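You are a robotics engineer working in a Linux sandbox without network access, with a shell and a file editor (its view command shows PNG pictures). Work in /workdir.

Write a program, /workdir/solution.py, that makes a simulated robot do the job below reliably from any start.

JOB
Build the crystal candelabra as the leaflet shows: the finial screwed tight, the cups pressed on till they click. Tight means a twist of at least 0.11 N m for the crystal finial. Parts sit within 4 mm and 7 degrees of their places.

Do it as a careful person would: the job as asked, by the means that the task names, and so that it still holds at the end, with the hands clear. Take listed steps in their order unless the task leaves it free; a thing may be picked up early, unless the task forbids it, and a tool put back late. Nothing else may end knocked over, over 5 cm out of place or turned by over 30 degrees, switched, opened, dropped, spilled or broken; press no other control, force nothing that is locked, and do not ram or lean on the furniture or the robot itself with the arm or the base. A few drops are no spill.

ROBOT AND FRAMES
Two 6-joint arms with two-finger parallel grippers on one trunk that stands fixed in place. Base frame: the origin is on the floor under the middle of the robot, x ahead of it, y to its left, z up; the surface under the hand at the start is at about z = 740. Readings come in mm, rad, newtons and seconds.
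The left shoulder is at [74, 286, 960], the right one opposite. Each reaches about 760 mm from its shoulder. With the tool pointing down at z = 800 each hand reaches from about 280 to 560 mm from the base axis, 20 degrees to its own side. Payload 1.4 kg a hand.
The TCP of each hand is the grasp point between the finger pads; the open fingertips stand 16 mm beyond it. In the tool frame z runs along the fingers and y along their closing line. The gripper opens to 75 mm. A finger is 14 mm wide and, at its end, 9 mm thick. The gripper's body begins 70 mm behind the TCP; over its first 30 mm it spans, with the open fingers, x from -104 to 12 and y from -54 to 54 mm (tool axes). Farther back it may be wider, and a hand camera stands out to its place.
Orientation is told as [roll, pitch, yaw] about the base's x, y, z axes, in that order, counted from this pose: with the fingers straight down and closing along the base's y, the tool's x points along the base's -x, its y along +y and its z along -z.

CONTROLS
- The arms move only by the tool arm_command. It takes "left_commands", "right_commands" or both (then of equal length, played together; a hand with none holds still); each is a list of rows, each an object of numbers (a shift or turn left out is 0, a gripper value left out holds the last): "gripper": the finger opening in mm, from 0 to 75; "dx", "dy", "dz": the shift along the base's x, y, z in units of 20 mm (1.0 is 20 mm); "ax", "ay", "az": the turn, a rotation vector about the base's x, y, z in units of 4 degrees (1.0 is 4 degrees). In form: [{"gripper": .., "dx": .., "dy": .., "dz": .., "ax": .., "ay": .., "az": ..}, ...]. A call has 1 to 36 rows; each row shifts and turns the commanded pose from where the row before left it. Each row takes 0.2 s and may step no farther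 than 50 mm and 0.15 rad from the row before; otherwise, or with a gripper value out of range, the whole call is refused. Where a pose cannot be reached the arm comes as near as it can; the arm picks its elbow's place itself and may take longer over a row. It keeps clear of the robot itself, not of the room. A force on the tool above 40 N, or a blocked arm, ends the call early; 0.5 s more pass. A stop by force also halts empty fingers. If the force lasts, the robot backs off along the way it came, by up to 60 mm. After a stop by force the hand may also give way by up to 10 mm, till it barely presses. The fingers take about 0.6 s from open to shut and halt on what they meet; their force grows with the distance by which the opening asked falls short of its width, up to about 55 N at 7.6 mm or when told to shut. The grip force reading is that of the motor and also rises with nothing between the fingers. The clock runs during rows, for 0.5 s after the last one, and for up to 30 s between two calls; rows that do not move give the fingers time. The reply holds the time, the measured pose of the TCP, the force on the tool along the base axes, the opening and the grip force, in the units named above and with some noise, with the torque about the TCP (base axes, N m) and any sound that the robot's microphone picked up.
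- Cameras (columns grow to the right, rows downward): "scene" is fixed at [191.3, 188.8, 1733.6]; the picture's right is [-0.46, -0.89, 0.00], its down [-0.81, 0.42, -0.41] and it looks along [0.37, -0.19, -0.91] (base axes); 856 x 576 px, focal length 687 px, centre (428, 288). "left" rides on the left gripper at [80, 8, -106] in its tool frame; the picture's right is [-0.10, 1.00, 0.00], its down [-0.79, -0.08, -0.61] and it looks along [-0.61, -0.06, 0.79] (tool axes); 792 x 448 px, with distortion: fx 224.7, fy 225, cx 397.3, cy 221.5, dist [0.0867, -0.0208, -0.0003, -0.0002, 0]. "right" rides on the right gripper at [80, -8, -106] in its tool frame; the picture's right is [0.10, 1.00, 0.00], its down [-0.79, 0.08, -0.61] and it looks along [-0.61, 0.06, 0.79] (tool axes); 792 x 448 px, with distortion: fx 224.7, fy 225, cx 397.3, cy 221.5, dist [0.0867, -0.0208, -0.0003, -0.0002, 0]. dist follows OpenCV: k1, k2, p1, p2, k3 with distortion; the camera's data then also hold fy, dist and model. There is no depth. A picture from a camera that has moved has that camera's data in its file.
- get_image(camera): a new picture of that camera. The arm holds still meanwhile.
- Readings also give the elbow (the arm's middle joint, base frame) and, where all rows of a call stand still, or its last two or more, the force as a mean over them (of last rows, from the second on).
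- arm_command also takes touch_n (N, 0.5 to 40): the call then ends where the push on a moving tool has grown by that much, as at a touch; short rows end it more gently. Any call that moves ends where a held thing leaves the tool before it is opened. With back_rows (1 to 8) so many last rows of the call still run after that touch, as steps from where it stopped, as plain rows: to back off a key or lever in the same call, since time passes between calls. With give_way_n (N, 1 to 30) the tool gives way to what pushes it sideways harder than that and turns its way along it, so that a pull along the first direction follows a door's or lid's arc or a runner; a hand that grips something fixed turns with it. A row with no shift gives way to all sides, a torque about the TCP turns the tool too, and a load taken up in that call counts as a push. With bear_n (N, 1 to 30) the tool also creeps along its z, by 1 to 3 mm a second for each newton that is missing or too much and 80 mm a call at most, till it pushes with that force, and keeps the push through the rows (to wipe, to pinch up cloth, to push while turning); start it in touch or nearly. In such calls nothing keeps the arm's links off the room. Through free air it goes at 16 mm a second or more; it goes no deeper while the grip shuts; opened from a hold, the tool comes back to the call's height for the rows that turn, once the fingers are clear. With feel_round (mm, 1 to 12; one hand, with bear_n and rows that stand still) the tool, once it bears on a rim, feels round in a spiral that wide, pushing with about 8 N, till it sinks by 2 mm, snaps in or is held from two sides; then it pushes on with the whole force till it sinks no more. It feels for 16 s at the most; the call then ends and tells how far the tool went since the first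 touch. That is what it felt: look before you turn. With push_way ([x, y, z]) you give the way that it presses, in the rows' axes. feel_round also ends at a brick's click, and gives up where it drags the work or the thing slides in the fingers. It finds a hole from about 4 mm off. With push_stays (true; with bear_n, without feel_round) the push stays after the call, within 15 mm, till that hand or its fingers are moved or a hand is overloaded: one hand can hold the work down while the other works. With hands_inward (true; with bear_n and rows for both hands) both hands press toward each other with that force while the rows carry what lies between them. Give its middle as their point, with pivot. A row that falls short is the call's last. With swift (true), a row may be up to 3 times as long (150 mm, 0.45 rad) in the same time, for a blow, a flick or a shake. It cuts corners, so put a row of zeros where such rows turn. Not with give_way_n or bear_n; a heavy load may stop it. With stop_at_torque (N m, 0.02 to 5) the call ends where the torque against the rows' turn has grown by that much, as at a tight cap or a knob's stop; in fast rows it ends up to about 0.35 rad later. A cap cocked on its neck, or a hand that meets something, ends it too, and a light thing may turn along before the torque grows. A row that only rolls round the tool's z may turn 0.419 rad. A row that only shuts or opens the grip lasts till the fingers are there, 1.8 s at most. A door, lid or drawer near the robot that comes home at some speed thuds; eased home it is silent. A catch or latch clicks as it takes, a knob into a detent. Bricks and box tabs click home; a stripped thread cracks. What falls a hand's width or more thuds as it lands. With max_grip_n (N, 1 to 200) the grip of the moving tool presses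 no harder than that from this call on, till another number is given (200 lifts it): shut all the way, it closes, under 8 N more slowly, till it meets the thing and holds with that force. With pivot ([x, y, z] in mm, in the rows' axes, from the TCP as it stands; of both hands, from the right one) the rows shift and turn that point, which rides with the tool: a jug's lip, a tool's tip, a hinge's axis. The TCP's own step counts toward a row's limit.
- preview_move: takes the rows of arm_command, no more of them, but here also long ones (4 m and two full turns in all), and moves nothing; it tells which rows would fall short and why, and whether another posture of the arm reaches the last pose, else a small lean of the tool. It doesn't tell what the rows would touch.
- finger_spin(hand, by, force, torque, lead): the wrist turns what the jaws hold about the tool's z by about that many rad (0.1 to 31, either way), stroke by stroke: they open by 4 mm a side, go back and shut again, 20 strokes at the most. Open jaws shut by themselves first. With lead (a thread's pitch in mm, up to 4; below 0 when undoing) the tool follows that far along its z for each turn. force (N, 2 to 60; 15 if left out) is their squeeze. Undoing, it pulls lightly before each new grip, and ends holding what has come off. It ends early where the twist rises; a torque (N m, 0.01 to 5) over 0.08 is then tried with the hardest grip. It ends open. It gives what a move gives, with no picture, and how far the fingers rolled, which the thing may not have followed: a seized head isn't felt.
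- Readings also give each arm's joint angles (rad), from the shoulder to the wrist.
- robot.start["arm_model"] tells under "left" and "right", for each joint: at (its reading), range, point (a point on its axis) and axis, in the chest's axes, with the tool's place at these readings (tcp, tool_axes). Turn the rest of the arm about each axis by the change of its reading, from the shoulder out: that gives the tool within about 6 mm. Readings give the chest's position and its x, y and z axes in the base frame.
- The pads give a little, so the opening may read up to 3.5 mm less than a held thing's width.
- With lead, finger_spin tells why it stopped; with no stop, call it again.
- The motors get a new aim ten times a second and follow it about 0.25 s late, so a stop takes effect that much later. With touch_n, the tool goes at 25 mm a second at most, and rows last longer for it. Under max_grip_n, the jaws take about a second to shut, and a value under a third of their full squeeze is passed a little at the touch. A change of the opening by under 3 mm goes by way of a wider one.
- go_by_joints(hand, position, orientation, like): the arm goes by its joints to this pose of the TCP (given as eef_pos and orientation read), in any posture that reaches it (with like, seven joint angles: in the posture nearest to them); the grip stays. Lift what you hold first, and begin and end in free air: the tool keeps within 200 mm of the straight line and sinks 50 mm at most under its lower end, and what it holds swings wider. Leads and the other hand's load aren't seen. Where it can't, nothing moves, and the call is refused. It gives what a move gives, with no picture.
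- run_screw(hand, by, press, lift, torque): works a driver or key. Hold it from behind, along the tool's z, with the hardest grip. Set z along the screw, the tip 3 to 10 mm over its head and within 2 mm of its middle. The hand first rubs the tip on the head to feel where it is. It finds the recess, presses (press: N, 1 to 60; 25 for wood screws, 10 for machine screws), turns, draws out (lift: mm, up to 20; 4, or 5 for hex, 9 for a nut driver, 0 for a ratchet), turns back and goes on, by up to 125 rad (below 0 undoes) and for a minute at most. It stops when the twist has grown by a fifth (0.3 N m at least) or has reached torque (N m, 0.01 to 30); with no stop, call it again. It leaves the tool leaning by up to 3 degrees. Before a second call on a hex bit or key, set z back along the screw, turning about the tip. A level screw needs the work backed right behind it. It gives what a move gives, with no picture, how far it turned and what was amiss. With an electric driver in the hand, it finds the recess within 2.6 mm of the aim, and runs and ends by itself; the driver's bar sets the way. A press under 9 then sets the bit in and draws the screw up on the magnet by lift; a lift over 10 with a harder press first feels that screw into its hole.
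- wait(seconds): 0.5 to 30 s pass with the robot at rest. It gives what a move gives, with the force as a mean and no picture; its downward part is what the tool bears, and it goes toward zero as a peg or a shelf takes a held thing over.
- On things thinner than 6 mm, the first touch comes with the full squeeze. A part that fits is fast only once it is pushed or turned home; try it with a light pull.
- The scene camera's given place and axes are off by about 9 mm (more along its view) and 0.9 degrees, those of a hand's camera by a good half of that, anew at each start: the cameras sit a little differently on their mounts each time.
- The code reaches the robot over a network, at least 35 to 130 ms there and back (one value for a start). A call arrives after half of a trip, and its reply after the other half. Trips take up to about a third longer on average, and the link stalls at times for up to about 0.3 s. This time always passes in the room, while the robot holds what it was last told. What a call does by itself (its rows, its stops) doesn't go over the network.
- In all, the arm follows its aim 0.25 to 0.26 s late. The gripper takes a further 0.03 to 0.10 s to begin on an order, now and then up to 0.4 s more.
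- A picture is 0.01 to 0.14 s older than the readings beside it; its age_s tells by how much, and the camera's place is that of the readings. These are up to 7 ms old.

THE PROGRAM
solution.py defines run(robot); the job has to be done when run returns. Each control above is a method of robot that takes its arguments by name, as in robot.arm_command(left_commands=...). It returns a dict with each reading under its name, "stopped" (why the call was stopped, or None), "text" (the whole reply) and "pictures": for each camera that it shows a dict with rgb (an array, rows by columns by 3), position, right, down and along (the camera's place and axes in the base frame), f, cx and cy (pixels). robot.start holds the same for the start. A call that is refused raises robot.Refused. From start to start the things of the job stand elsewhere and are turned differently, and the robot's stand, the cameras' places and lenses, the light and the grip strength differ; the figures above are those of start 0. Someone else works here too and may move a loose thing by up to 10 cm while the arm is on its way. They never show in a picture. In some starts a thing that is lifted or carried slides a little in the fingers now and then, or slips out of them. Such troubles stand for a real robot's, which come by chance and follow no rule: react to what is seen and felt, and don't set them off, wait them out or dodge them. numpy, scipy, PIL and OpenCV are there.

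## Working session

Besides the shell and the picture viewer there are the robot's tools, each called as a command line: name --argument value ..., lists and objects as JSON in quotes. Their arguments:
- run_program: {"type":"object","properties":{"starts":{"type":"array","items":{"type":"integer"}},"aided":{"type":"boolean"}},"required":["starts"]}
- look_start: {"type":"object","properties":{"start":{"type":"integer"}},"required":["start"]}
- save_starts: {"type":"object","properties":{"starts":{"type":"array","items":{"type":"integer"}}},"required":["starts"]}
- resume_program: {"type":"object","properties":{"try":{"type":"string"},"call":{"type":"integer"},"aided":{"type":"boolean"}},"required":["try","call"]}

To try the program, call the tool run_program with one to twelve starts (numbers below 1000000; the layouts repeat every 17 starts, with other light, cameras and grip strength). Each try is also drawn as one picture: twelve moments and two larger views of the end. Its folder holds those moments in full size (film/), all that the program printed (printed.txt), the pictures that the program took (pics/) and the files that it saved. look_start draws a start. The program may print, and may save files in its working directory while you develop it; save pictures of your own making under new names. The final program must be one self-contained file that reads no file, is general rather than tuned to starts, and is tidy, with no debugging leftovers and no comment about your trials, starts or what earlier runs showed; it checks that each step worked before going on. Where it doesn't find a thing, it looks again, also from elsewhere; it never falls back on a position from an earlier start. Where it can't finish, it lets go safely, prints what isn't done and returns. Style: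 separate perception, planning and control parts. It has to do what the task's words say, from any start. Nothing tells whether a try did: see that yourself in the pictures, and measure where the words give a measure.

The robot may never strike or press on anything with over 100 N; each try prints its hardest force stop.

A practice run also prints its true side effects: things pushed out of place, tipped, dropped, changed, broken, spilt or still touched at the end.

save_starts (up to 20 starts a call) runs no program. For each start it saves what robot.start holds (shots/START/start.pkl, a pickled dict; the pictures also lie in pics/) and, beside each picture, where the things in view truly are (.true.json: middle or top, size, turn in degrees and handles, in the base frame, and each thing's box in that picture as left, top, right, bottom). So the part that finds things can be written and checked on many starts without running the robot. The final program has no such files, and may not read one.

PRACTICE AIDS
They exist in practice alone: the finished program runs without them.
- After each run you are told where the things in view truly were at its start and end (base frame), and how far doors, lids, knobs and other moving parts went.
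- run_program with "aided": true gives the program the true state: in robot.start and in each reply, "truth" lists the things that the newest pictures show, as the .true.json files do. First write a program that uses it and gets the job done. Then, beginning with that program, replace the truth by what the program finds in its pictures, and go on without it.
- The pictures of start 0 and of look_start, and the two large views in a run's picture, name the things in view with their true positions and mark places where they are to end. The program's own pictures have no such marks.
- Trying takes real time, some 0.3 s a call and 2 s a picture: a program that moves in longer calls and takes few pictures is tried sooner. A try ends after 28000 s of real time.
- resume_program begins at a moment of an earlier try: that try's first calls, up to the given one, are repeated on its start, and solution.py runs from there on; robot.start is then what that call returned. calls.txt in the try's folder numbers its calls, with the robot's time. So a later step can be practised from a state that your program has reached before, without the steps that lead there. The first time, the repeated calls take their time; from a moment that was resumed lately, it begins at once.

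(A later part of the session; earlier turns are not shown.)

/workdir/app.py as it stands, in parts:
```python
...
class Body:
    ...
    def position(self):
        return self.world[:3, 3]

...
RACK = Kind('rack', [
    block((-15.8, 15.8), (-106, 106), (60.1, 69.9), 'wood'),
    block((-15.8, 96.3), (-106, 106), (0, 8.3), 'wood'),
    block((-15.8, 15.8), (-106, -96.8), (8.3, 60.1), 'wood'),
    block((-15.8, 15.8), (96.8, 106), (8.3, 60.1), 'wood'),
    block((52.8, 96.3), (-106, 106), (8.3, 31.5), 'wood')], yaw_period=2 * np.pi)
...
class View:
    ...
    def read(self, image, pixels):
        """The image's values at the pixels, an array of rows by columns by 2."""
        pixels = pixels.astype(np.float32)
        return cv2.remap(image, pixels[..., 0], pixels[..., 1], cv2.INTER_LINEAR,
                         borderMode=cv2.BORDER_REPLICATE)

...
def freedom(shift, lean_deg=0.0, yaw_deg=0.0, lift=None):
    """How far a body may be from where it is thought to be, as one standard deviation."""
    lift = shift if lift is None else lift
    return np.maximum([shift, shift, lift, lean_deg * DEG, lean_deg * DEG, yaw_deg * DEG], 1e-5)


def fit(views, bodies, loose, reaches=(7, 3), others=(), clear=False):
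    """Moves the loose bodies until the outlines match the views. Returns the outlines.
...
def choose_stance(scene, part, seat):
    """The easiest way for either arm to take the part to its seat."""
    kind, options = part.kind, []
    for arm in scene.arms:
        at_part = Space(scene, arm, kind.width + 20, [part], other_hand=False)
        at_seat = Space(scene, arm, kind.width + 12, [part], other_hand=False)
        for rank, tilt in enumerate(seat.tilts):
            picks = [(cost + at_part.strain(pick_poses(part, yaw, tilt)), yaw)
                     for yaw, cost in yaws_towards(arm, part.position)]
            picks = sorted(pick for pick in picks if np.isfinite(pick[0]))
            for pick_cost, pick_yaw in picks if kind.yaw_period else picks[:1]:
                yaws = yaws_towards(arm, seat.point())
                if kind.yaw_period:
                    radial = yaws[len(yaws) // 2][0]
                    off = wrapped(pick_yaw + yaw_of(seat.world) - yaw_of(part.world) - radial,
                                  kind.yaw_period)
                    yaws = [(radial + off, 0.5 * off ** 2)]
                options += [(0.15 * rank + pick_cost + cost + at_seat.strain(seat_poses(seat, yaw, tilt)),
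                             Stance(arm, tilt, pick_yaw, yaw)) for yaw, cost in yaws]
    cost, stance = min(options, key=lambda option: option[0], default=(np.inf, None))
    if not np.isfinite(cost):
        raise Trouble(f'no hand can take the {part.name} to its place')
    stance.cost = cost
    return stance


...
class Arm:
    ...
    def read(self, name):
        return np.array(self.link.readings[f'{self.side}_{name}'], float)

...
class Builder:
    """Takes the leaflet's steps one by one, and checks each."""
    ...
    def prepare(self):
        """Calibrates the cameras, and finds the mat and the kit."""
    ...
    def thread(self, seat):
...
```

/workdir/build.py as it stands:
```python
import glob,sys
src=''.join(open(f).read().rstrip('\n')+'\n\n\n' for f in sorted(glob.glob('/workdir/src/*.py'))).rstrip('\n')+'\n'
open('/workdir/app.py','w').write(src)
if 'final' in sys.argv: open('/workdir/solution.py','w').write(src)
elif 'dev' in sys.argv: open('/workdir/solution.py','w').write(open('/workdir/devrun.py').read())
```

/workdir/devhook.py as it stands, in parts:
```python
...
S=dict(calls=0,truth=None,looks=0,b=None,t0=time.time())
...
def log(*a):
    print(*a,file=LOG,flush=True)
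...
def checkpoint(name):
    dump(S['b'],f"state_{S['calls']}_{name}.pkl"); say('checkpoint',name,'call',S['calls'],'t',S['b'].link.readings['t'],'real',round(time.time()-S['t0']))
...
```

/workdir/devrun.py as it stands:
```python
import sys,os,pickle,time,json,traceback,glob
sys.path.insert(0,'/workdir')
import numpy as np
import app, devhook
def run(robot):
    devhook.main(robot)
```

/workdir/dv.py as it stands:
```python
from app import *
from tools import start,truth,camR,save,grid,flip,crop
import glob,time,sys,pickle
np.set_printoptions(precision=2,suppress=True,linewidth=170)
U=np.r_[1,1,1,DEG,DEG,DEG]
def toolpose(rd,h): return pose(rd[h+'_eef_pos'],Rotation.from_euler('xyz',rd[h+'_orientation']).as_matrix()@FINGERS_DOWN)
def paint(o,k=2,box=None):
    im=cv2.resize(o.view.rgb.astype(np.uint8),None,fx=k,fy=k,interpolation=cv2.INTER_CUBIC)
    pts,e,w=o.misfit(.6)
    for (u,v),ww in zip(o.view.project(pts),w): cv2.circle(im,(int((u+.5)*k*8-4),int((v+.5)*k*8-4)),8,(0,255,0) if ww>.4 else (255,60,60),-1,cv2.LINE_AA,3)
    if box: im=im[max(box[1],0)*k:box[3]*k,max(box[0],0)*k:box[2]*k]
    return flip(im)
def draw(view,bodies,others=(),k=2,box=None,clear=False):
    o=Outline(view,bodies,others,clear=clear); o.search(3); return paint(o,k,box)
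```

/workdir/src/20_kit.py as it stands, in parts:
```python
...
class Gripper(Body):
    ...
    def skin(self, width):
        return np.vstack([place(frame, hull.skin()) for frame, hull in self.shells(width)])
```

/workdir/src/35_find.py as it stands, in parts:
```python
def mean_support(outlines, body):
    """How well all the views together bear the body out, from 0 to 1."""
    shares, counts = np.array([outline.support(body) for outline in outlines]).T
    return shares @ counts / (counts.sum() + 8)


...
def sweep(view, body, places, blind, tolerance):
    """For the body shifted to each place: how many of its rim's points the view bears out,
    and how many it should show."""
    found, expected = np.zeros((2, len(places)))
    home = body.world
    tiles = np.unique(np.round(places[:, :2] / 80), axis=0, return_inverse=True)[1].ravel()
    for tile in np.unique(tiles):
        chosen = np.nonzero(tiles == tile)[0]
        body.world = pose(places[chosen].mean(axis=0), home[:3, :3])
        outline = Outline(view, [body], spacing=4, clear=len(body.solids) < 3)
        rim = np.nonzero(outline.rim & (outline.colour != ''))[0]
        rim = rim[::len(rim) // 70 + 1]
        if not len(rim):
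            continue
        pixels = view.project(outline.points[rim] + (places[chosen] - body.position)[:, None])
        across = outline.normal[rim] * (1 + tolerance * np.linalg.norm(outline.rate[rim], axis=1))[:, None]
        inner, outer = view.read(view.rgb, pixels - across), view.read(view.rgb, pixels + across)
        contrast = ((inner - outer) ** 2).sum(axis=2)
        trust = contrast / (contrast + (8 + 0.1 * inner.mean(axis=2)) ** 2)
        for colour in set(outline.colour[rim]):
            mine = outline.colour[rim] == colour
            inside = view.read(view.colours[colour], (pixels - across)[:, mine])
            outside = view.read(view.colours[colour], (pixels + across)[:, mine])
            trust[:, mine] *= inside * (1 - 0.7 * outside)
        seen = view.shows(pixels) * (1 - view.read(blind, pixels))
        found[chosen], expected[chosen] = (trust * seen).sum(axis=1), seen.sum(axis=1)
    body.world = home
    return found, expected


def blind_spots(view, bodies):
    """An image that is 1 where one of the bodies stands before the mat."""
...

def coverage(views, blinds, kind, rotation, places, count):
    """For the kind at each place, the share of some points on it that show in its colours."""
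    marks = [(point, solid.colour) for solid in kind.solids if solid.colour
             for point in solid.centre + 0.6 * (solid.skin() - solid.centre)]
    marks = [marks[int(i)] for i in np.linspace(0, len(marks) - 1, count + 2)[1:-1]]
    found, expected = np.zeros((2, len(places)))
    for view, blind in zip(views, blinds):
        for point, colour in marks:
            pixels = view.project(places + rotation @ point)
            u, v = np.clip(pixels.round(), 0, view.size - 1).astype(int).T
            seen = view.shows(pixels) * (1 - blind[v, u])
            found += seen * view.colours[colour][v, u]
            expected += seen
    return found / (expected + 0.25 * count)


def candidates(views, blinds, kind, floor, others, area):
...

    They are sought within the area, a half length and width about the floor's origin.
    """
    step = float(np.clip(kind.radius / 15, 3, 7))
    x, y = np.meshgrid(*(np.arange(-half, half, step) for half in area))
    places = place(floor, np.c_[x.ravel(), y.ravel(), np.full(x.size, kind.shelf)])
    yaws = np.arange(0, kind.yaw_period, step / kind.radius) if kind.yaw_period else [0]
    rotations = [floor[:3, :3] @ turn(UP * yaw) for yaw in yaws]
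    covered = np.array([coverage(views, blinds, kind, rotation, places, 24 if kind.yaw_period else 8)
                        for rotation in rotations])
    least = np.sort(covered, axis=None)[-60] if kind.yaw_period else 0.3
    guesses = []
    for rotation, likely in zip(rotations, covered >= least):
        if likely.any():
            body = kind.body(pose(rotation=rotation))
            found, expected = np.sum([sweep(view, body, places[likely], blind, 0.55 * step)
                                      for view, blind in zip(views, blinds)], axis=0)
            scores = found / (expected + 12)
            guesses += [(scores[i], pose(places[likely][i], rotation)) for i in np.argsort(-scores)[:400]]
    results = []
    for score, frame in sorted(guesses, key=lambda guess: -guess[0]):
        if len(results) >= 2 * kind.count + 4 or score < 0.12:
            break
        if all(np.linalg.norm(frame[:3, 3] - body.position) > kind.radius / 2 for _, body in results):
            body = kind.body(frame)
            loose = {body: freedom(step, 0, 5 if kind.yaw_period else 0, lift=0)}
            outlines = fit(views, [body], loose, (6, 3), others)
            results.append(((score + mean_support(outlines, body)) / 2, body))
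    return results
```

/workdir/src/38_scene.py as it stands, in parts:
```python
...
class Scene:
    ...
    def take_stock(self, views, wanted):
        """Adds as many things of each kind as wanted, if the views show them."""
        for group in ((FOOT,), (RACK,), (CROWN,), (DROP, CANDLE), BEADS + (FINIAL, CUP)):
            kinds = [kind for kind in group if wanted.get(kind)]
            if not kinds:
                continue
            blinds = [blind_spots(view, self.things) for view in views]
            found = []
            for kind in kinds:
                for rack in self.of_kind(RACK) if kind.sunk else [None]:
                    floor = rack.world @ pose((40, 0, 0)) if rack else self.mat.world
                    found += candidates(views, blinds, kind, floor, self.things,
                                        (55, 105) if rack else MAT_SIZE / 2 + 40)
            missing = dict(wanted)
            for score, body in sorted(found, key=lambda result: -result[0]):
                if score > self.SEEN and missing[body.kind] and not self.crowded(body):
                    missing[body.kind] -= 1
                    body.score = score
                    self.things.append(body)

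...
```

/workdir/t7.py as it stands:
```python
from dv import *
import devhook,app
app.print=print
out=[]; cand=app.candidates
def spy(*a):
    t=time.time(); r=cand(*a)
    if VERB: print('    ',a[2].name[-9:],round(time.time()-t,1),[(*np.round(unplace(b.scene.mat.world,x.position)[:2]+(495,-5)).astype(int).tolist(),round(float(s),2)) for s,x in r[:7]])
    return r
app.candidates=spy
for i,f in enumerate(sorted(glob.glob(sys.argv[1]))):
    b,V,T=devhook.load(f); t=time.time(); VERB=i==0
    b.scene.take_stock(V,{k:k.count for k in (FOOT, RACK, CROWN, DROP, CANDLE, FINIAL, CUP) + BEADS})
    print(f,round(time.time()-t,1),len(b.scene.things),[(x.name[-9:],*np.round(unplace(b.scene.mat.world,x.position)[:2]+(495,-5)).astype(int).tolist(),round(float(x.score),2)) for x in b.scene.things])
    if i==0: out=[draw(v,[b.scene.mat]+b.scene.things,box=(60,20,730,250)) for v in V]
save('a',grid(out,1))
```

View /workdir/tmp/a.png

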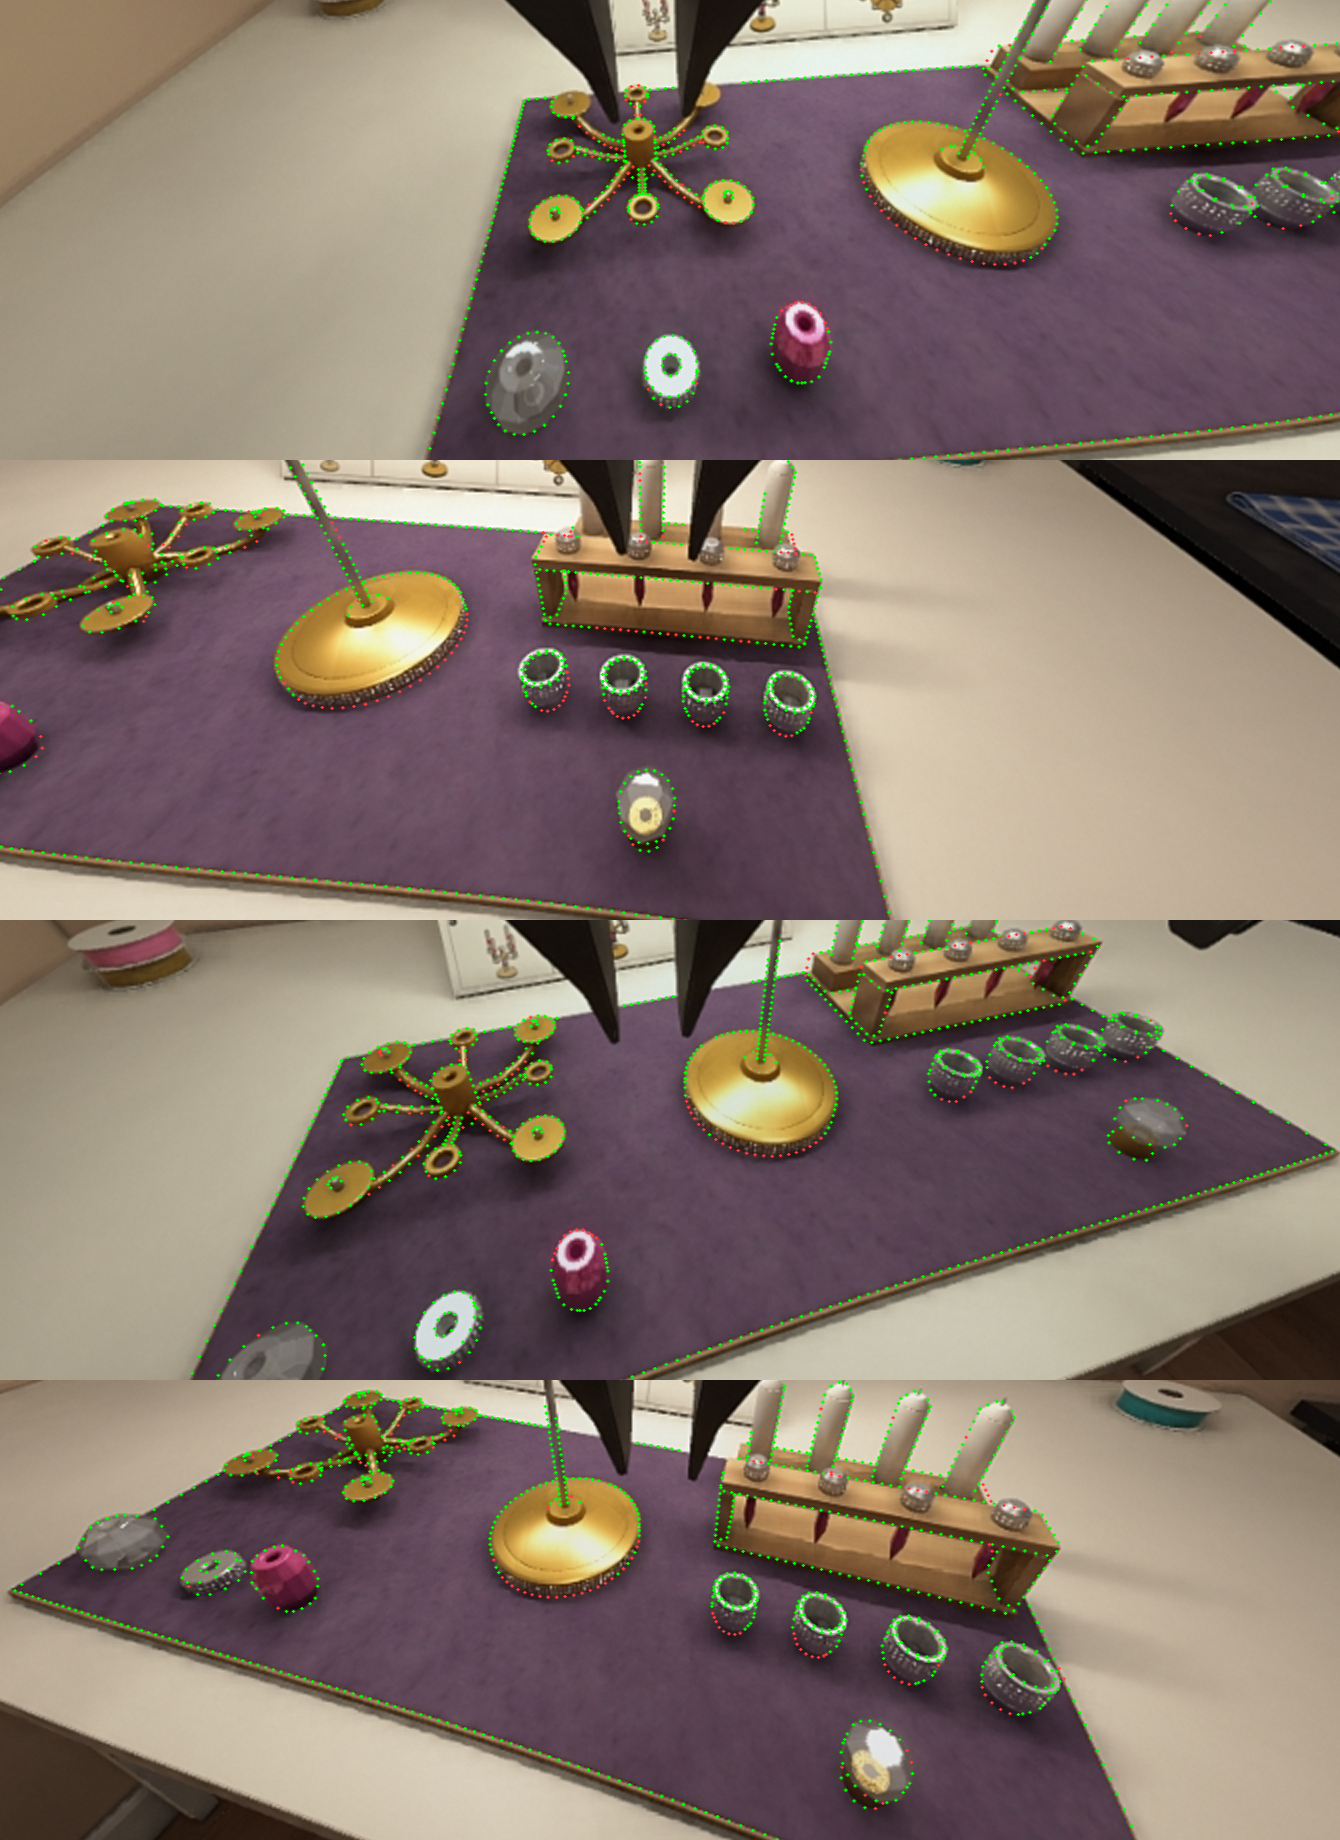

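```bash
cd /workdir; export OMP_NUM_THREADS=1 OPENBLAS_NUM_THREADS=1; python3 - <<'E'
s=open('/workdir/src/35_find.py').read()
a=s.index('def coverage'); b=s.index("    found, expected = np.zeros((2, len(places)))\n    for view, blind in zip(views, blinds):\n        for point")
s=s[:a]+'''def coverage(views, blinds, solids, rotation, places, count):
    """For the solids at each place, the share of some points in them that show their colour."""
    marks = [(point, solid.colour) for solid in solids if solid.colour
             for point in solid.centre + 0.6 * (solid.skin() - solid.centre)]
    marks = [marks[int(i)] for i in np.linspace(0, len(marks) - 1, count + 2)[1:-1]]
    if count == 1:
        marks = [(solids[0].centre, solids[0].colour)]
'''+s[b:]
s=s.replace('''    covered = np.array([coverage(views, blinds, kind, rotation, places, 24 if kind.yaw_period else 8)
                        for rotation in rotations])
    least = np.sort(covered, axis=None)[-60] if kind.yaw_period else 0.3
''','''    if kind.yaw_period:
        places = places[np.argsort(-coverage(views, blinds, kind.solids, np.eye(3), places, 1))[:700]]
    covered = np.array([coverage(views, blinds, kind.solids, rotation, places,
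                                 24 if kind.yaw_period else 8) for rotation in rotations])
    least = np.sort(covered, axis=None)[-40] if kind.yaw_period else 0.22 if kind.sunk else 0.3
''')
open('/workdir/src/35_find.py','w').write(s)
s=open('/workdir/src/38_scene.py').read()
s=s.replace("            blinds = [blind_spots(view, self.things) for view in views]\n","""            covers = [thing for thing in self.things if not (kinds[0].sunk and thing.kind is RACK)]
            blinds = [blind_spots(view, covers) for view in views]
""")
open('/workdir/src/38_scene.py','w').write(s)
E
python3 build.py dev; python3 t7.py 'runs/006*/survey.pkl' | sed 's/(.foot.*crown[^)]*),//' | cut -c1-330
cat > plan.py <<'E'
from devhook import *
def go(robot):
    b=S['b']=Builder(robot); b.prepare()
    log([(t.name[-6:],t.position.round(),round(float(t.score),2)) for t in b.scene.things])
    checkpoint('stock')
    for s in b.seats[:4]:
        b.thread(s); checkpoint(s.kind.name.split()[-2 if ' bead' in s.kind.name else -1])
E
```

```text
     foot 1.1 [(495, -5, 0.61), (575, -163, 0.3), (575, -204, 0.27), (582, 270, 0.2), (551, -185, 0.27), (574, -264, 0.25)]
     rack 6.2 [(536, -232, 0.45)]
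     crown 2.5 [(540, 230, 0.64)]
     stal drop 1.3 [(535, -205, 0.53), (535, -259, 0.54), (535, -314, 0.54), (535, -315, 0.51), (535, -205, 0.48), (535, -150, 0.47), (535, -315, 0.5)]
     er candle 1.4 [(610, -260, 0.46), (611, -150, 0.45), (610, -260, 0.45), (610, -260, 0.45), (611, -151, 0.42), (609, -314, 0.45), (611, -150, 0.44)]
     ball bead 2.1 [(390, 295, 0.65), (461, -153, 0.36), (459, -258, 0.39), (460, -312, 0.38), (459, -200, 0.37), (457, -209, 0.35)]
     ne spacer 1.8 [(391, 220, 0.65), (470, -264, 0.45), (469, -322, 0.48), (471, -202, 0.42), (391, -230, 0.33), (467, -321, 0.44)]
     rrel bead 0.9 [(390, 150, 0.59), (390, 150, 0.44), (391, 154, 0.29), (386, 151, 0.28), (390, 150, 0.38), (388, 144, 0.24)]
     al finial 2.3 [(383, -230, 0.58), (455, -149, 0.48), (455, -204, 0.48), (455, -259, 0.47), (454, -314, 0.42), (391, 291, 0.37)]
     andle cup 2.2 [(456, -315, 0.59), (456, -260, 0.59), (455, -150, 0.57), (383, -230, 0.48), (456, -205, 0.57), (393, 291, 0.45), (390, 219, 0.36)]
runs/006_start0/survey.pkl 22.8 19 [ ('stal drop', 535, -314, 0.54), ('stal drop', 535, -259, 0.54), ('stal drop', 535, -205, 0.53), ('stal drop', 535, -150, 0.47), ('er candle', 610, -260, 0.46), ('er candle', 611, -150, 0.45), ('er candle', 609, -314, 0.45), ('er candle', 610, -204, 0.44), ('ne spacer', 391, 220, 0.65), ('ball
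runs/006_start2/survey.pkl 23.0 18 [ ('stal drop', 534, -315, 0.52), ('stal drop', 535, -260, 0.47), ('stal drop', 535, -205, 0.46), ('er candle', 610, -260, 0.45), ('er candle', 609, -314, 0.42), ('stal drop', 534, -150, 0.42), ('er candle', 610, -150, 0.41), ('ne spacer', 390, 220, 0.62), ('ball bead', 390, 295, 0.59), ('andle
runs/006_start3/survey.pkl 23.3 19 [ ('stal drop', 535, -314, 0.49), ('stal drop', 535, -259, 0.48), ('stal drop', 535, -204, 0.46), ('er candle', 609, -204, 0.43), ('er candle', 608, -257, 0.43), ('er candle', 609, -313, 0.43), ('stal drop', 535, -149, 0.43), ('er candle', 609, -149, 0.41), ('ball bead', 390, 295, 0.65), ('ne s
runs/006_start5/survey.pkl 20.7 19 [ ('stal drop', 535, -259, 0.53), ('stal drop', 535, -314, 0.53), ('stal drop', 535, -204, 0.51), ('er candle', 610, -259, 0.48), ('er candle', 610, -149, 0.45), ('stal drop', 535, -149, 0.45), ('er candle', 610, -204, 0.44), ('er candle', 609, -314, 0.43), ('ne spacer', 390, 220, 0.66), ('ball
```

```bash
cd /workdir; export OMP_NUM_THREADS=1 OPENBLAS_NUM_THREADS=1; python3 - <<'E'
s=open('/workdir/src/35_find.py').read()
a=s.index("    results = []\n    for score, frame in sorted(guesses")
s=s[:a]+'''    results, tried = [], []
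    for score, frame in sorted(guesses, key=lambda guess: -guess[0]):
        if len(results) >= 3 * kind.count + 4 or score < 0.12:
            break
        if all(np.linalg.norm(frame[:3, 3] - point) > np.clip(kind.radius, 14, 40) for point in tried):
            body = kind.body(frame)
            loose = {body: freedom(step, 0, 5 if kind.yaw_period else 0, lift=0)}
            outlines = fit(views, [body], loose, (6, 3), others)
            results.append(((score + mean_support(outlines, body)) / 2, body))
            tried += [frame[:3, 3], body.position]
    return results
'''
s=s.replace("np.argsort(-scores)[:400]","np.argsort(-scores)[:900]")
open('/workdir/src/35_find.py','w').write(s)
E
python3 build.py dev; python3 t7.py 'runs/006*/survey.pkl' | grep survey | cut -c1-40
```

```text
runs/006_start0/survey.pkl 24.2 19 [('fo
runs/006_start2/survey.pkl 22.6 19 [('fo
runs/006_start3/survey.pkl 23.1 19 [('fo
runs/006_start5/survey.pkl 25.4 19 [('fo
```

run_program --starts '[0]' --aided true

```text
start 0: the program ran to its end; ended at 36 s after 9 calls; force stops 0; side effects: none; picture: runs/007_start0/film.png
truly, at the start (base frame, mm): candelabra foot middle [495.0, -5.0, 838.0], turned -90.0 degrees; crystal ball bead middle [390.0, 295.0, 765.0], turned -90.0 degrees; rhinestone spacer middle [390.0, 220.0, 754.0], turned -90.0 degrees; pink barrel bead middle [390.0, 150.0, 770.0], turned -90.0 degrees; candelabra crown middle [540.0, 230.0, 770.0], turned -45.0 degrees; pink crystal drop middle [535.0, -150.0, 797.0], turned -90.0 degrees; white taper candle middle [610.0, -150.0, 811.0], turned -90.0 degrees; pink crystal drop middle [535.0, -205.0, 797.0], turned -90.0 degrees; white taper candle middle [610.0, -205.0, 811.0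], turned -90.0 degrees; pink crystal drop middle [535.0, -260.0, 797.0], turned -90.0 degrees; white taper candle middle [610.0, -260.0, 811.0], turned -90.0 degrees; pink crystal drop middle [535.0, -315.0, 797.0], turned -90.0 degrees; white taper candle middle [610.0, -315.0, 811.0], turned -90.0 degrees; crystal finial middle [383.0, -230.0, 767.0], turned 180.0 degrees; candle cup middle [455.0, -150.0, 764.0], turned 180.0 degrees; candle cup middle [455.0, -205.0, 764.0], turned 180.0 degrees
truly, at the end (base frame, mm): candelabra foot middle [495.0, -5.0, 838.0], turned -90.0 degrees; crystal ball bead middle [390.0, 295.0, 765.0], turned -90.0 degrees; rhinestone spacer middle [390.0, 220.0, 754.0], turned -90.0 degrees; pink barrel bead middle [390.0, 150.0, 770.0], turned -90.0 degrees; candelabra crown middle [540.0, 230.0, 770.0], turned -45.0 degrees; pink crystal drop middle [535.0, -150.0, 797.0], turned -90.0 degrees; white taper candle middle [610.0, -150.0, 811.0], turned -90.0 degrees; pink crystal drop middle [535.0, -205.0, 797.0], turned -90.0 degrees; white taper candle middle [610.0, -205.0, 811.0], turned -90.0 degrees; pink crystal drop middle [535.0, -260.0, 797.0], turned -90.0 degrees; white taper candle middle [610.0, -260.0, 811.0], turned -90.0 degrees; pink crystal drop middle [535.0, -315.0, 797.0], turned -90.0 degrees; white taper candle middle [610.0, -315.0, 811.0], turned -90.0 degrees; crystal finial middle [383.0, -230.0, 767.0], turned 180.0 degrees; candle cup middle [455.0, -150.0, 764.0], turned 180.0 degrees; candle cup middle [455.0, -205.0, 764.0], turned 180.0 degrees
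checkpoint stock call 8 t 8.8 real 35
crystal ball bead left [ 45. -14. -35.] 2.54
Traceback (most recent call last):
  File "/workdir/app.py", line 1241, in command
    self.readings = self.robot.arm_command(**arguments)
                    ~~~~~~~~~~~~~~~~~~~~~~^^^^^^^^^^^^^
  File "/workdir/devhook.py", line 19, in call
    rep=f(**k); S['calls']+=1
Refused: row 2 steps farther than a row can; nothing moved

During handling of the above exception, another exception occurred:

Traceback (most recent call last):
  File "/workdir/devhook.py", line 90, in main
    try: g['go'](Spy(robot))
         ~~~~~~~^^^^^^^^^^^^
  File "<string>", line 7, in go
  File "/workdir/app.py", line 1459, in thread
    stance = self.bring(part, seat)
  File "/workdir/app.py", line 1451, in bring
    self.travel(self.other(arm), watch, FULL_OPENING)
    ~~~~~~~~~~~^^^^^^^^^^^^^^^^^^^^^^^^^^^^^^^^^^^^^^
  File "/workdir/app.py", line 1375, in travel
    stopped = arm.move(space.route(goal), 26 if loaded else 40, grip)
  File "/workdir/app.py", line 1334, in move
    return self.play(aims[1:], grip, **options)
           ~~~~~~~~~^^^^^^^^^^^^^^^^^^^^^^^^^^^
  File "/workdir/app.py", line 1320, in play
    stopped = self.link.command(**{f'{self.side}_commands': rows}, **options)
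  File "/workdir/app.py", line 1243, in command
    raise Trouble(f'the robot refused a move: {refusal}')
app.Trouble: the robot refused a move: row 2 steps farther than a row can; nothing moved

checkpoint end call 8 t 8.8 real 49
```

```bash
cd /workdir; cat runs/007*/dev.log | cut -c1-260 | sed -n '10,75p'
```

```text
## checkpoint stock call 8 t 8.8 real 35
## crystal ball bead left [ 45. -14. -35.] 2.54
## Traceback (most recent call last):
  File "/workdir/app.py", line 1241, in command
    self.readings = self.robot.arm_command(**arguments)
                    ~~~~~~~~~~~~~~~~~~~~~~^^^^^^^^^^^^^
  File "/workdir/devhook.py", line 19, in call
    rep=f(**k); S['calls']+=1
    return self._answer()
           ~~~~~~~~~~~~^^
Refused: row 2 steps farther than a row can; nothing moved

During handling of the above exception, another exception occurred:

Traceback (most recent call last):
  File "/workdir/devhook.py", line 90, in main
    try: g['go'](Spy(robot))
         ~~~~~~~^^^^^^^^^^^^
  File "<string>", line 7, in go
  File "/workdir/app.py", line 1459, in thread
    stance = self.bring(part, seat)
  File "/workdir/app.py", line 1451, in bring
    self.travel(self.other(arm), watch, FULL_OPENING)
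    ~~~~~~~~~~~^^^^^^^^^^^^^^^^^^^^^^^^^^^^^^^^^^^^^^
  File "/workdir/app.py", line 1375, in travel
    stopped = arm.move(space.route(goal), 26 if loaded else 40, grip)
  File "/workdir/app.py", line 1334, in move
    return self.play(aims[1:], grip, **options)
           ~~~~~~~~~^^^^^^^^^^^^^^^^^^^^^^^^^^^
  File "/workdir/app.py", line 1320, in play
    stopped = self.link.command(**{f'{self.side}_commands': rows}, **options)
  File "/workdir/app.py", line 1243, in command
    raise Trouble(f'the robot refused a move: {refusal}')
app.Trouble: the robot refused a move: row 2 steps farther than a row can; nothing moved

## checkpoint end call 8 t 8.8 real 49
```

```bash
cd /workdir; ls; wc -l src/*.py; cat plan.py devrun.py build.py
```

```text
D.json
F.json
__pycache__
app.py
ba.py
build.py
devhook.py
devkit.py
devrun.py
dv.py
exp1.py
exp2.py
explib.py
fba.py
kin.py
pics
plan.py
poses.pkl
runs
shots
solution.py
src
start0
t1.py
t2.py
t3.py
t4.py
t5.py
t6.py
t7.py
tmp
tools.py
  294 src/10_geometry.py
  137 src/20_kit.py
  243 src/30_fit.py
  132 src/35_find.py
  112 src/38_scene.py
   87 src/40_arm_model.py
  222 src/50_plan.py
  127 src/60_control.py
  113 src/70_job.py
 1467 total
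from devhook import *
def go(robot):
    b=S['b']=Builder(robot); b.prepare()
    log([(t.name[-6:],t.position.round(),round(float(t.score),2)) for t in b.scene.things])
    checkpoint('stock')
    for s in b.seats[:4]:
        b.thread(s); checkpoint(s.kind.name.split()[-2 if ' bead' in s.kind.name else -1])
import sys,os,pickle,time,json,traceback,glob
sys.path.insert(0,'/workdir')
import numpy as np
import app, devhook
def run(robot):
    devhook.main(robot)
import glob,sys
src=''.join(open(f).read().rstrip('\n')+'\n\n\n' for f in sorted(glob.glob('/workdir/src/*.py'))).rstrip('\n')+'\n'
open('/workdir/app.py','w').write(src)
if 'final' in sys.argv: open('/workdir/solution.py','w').write(src)
elif 'dev' in sys.argv: open('/workdir/solution.py','w').write(open('/workdir/devrun.py').read())
```

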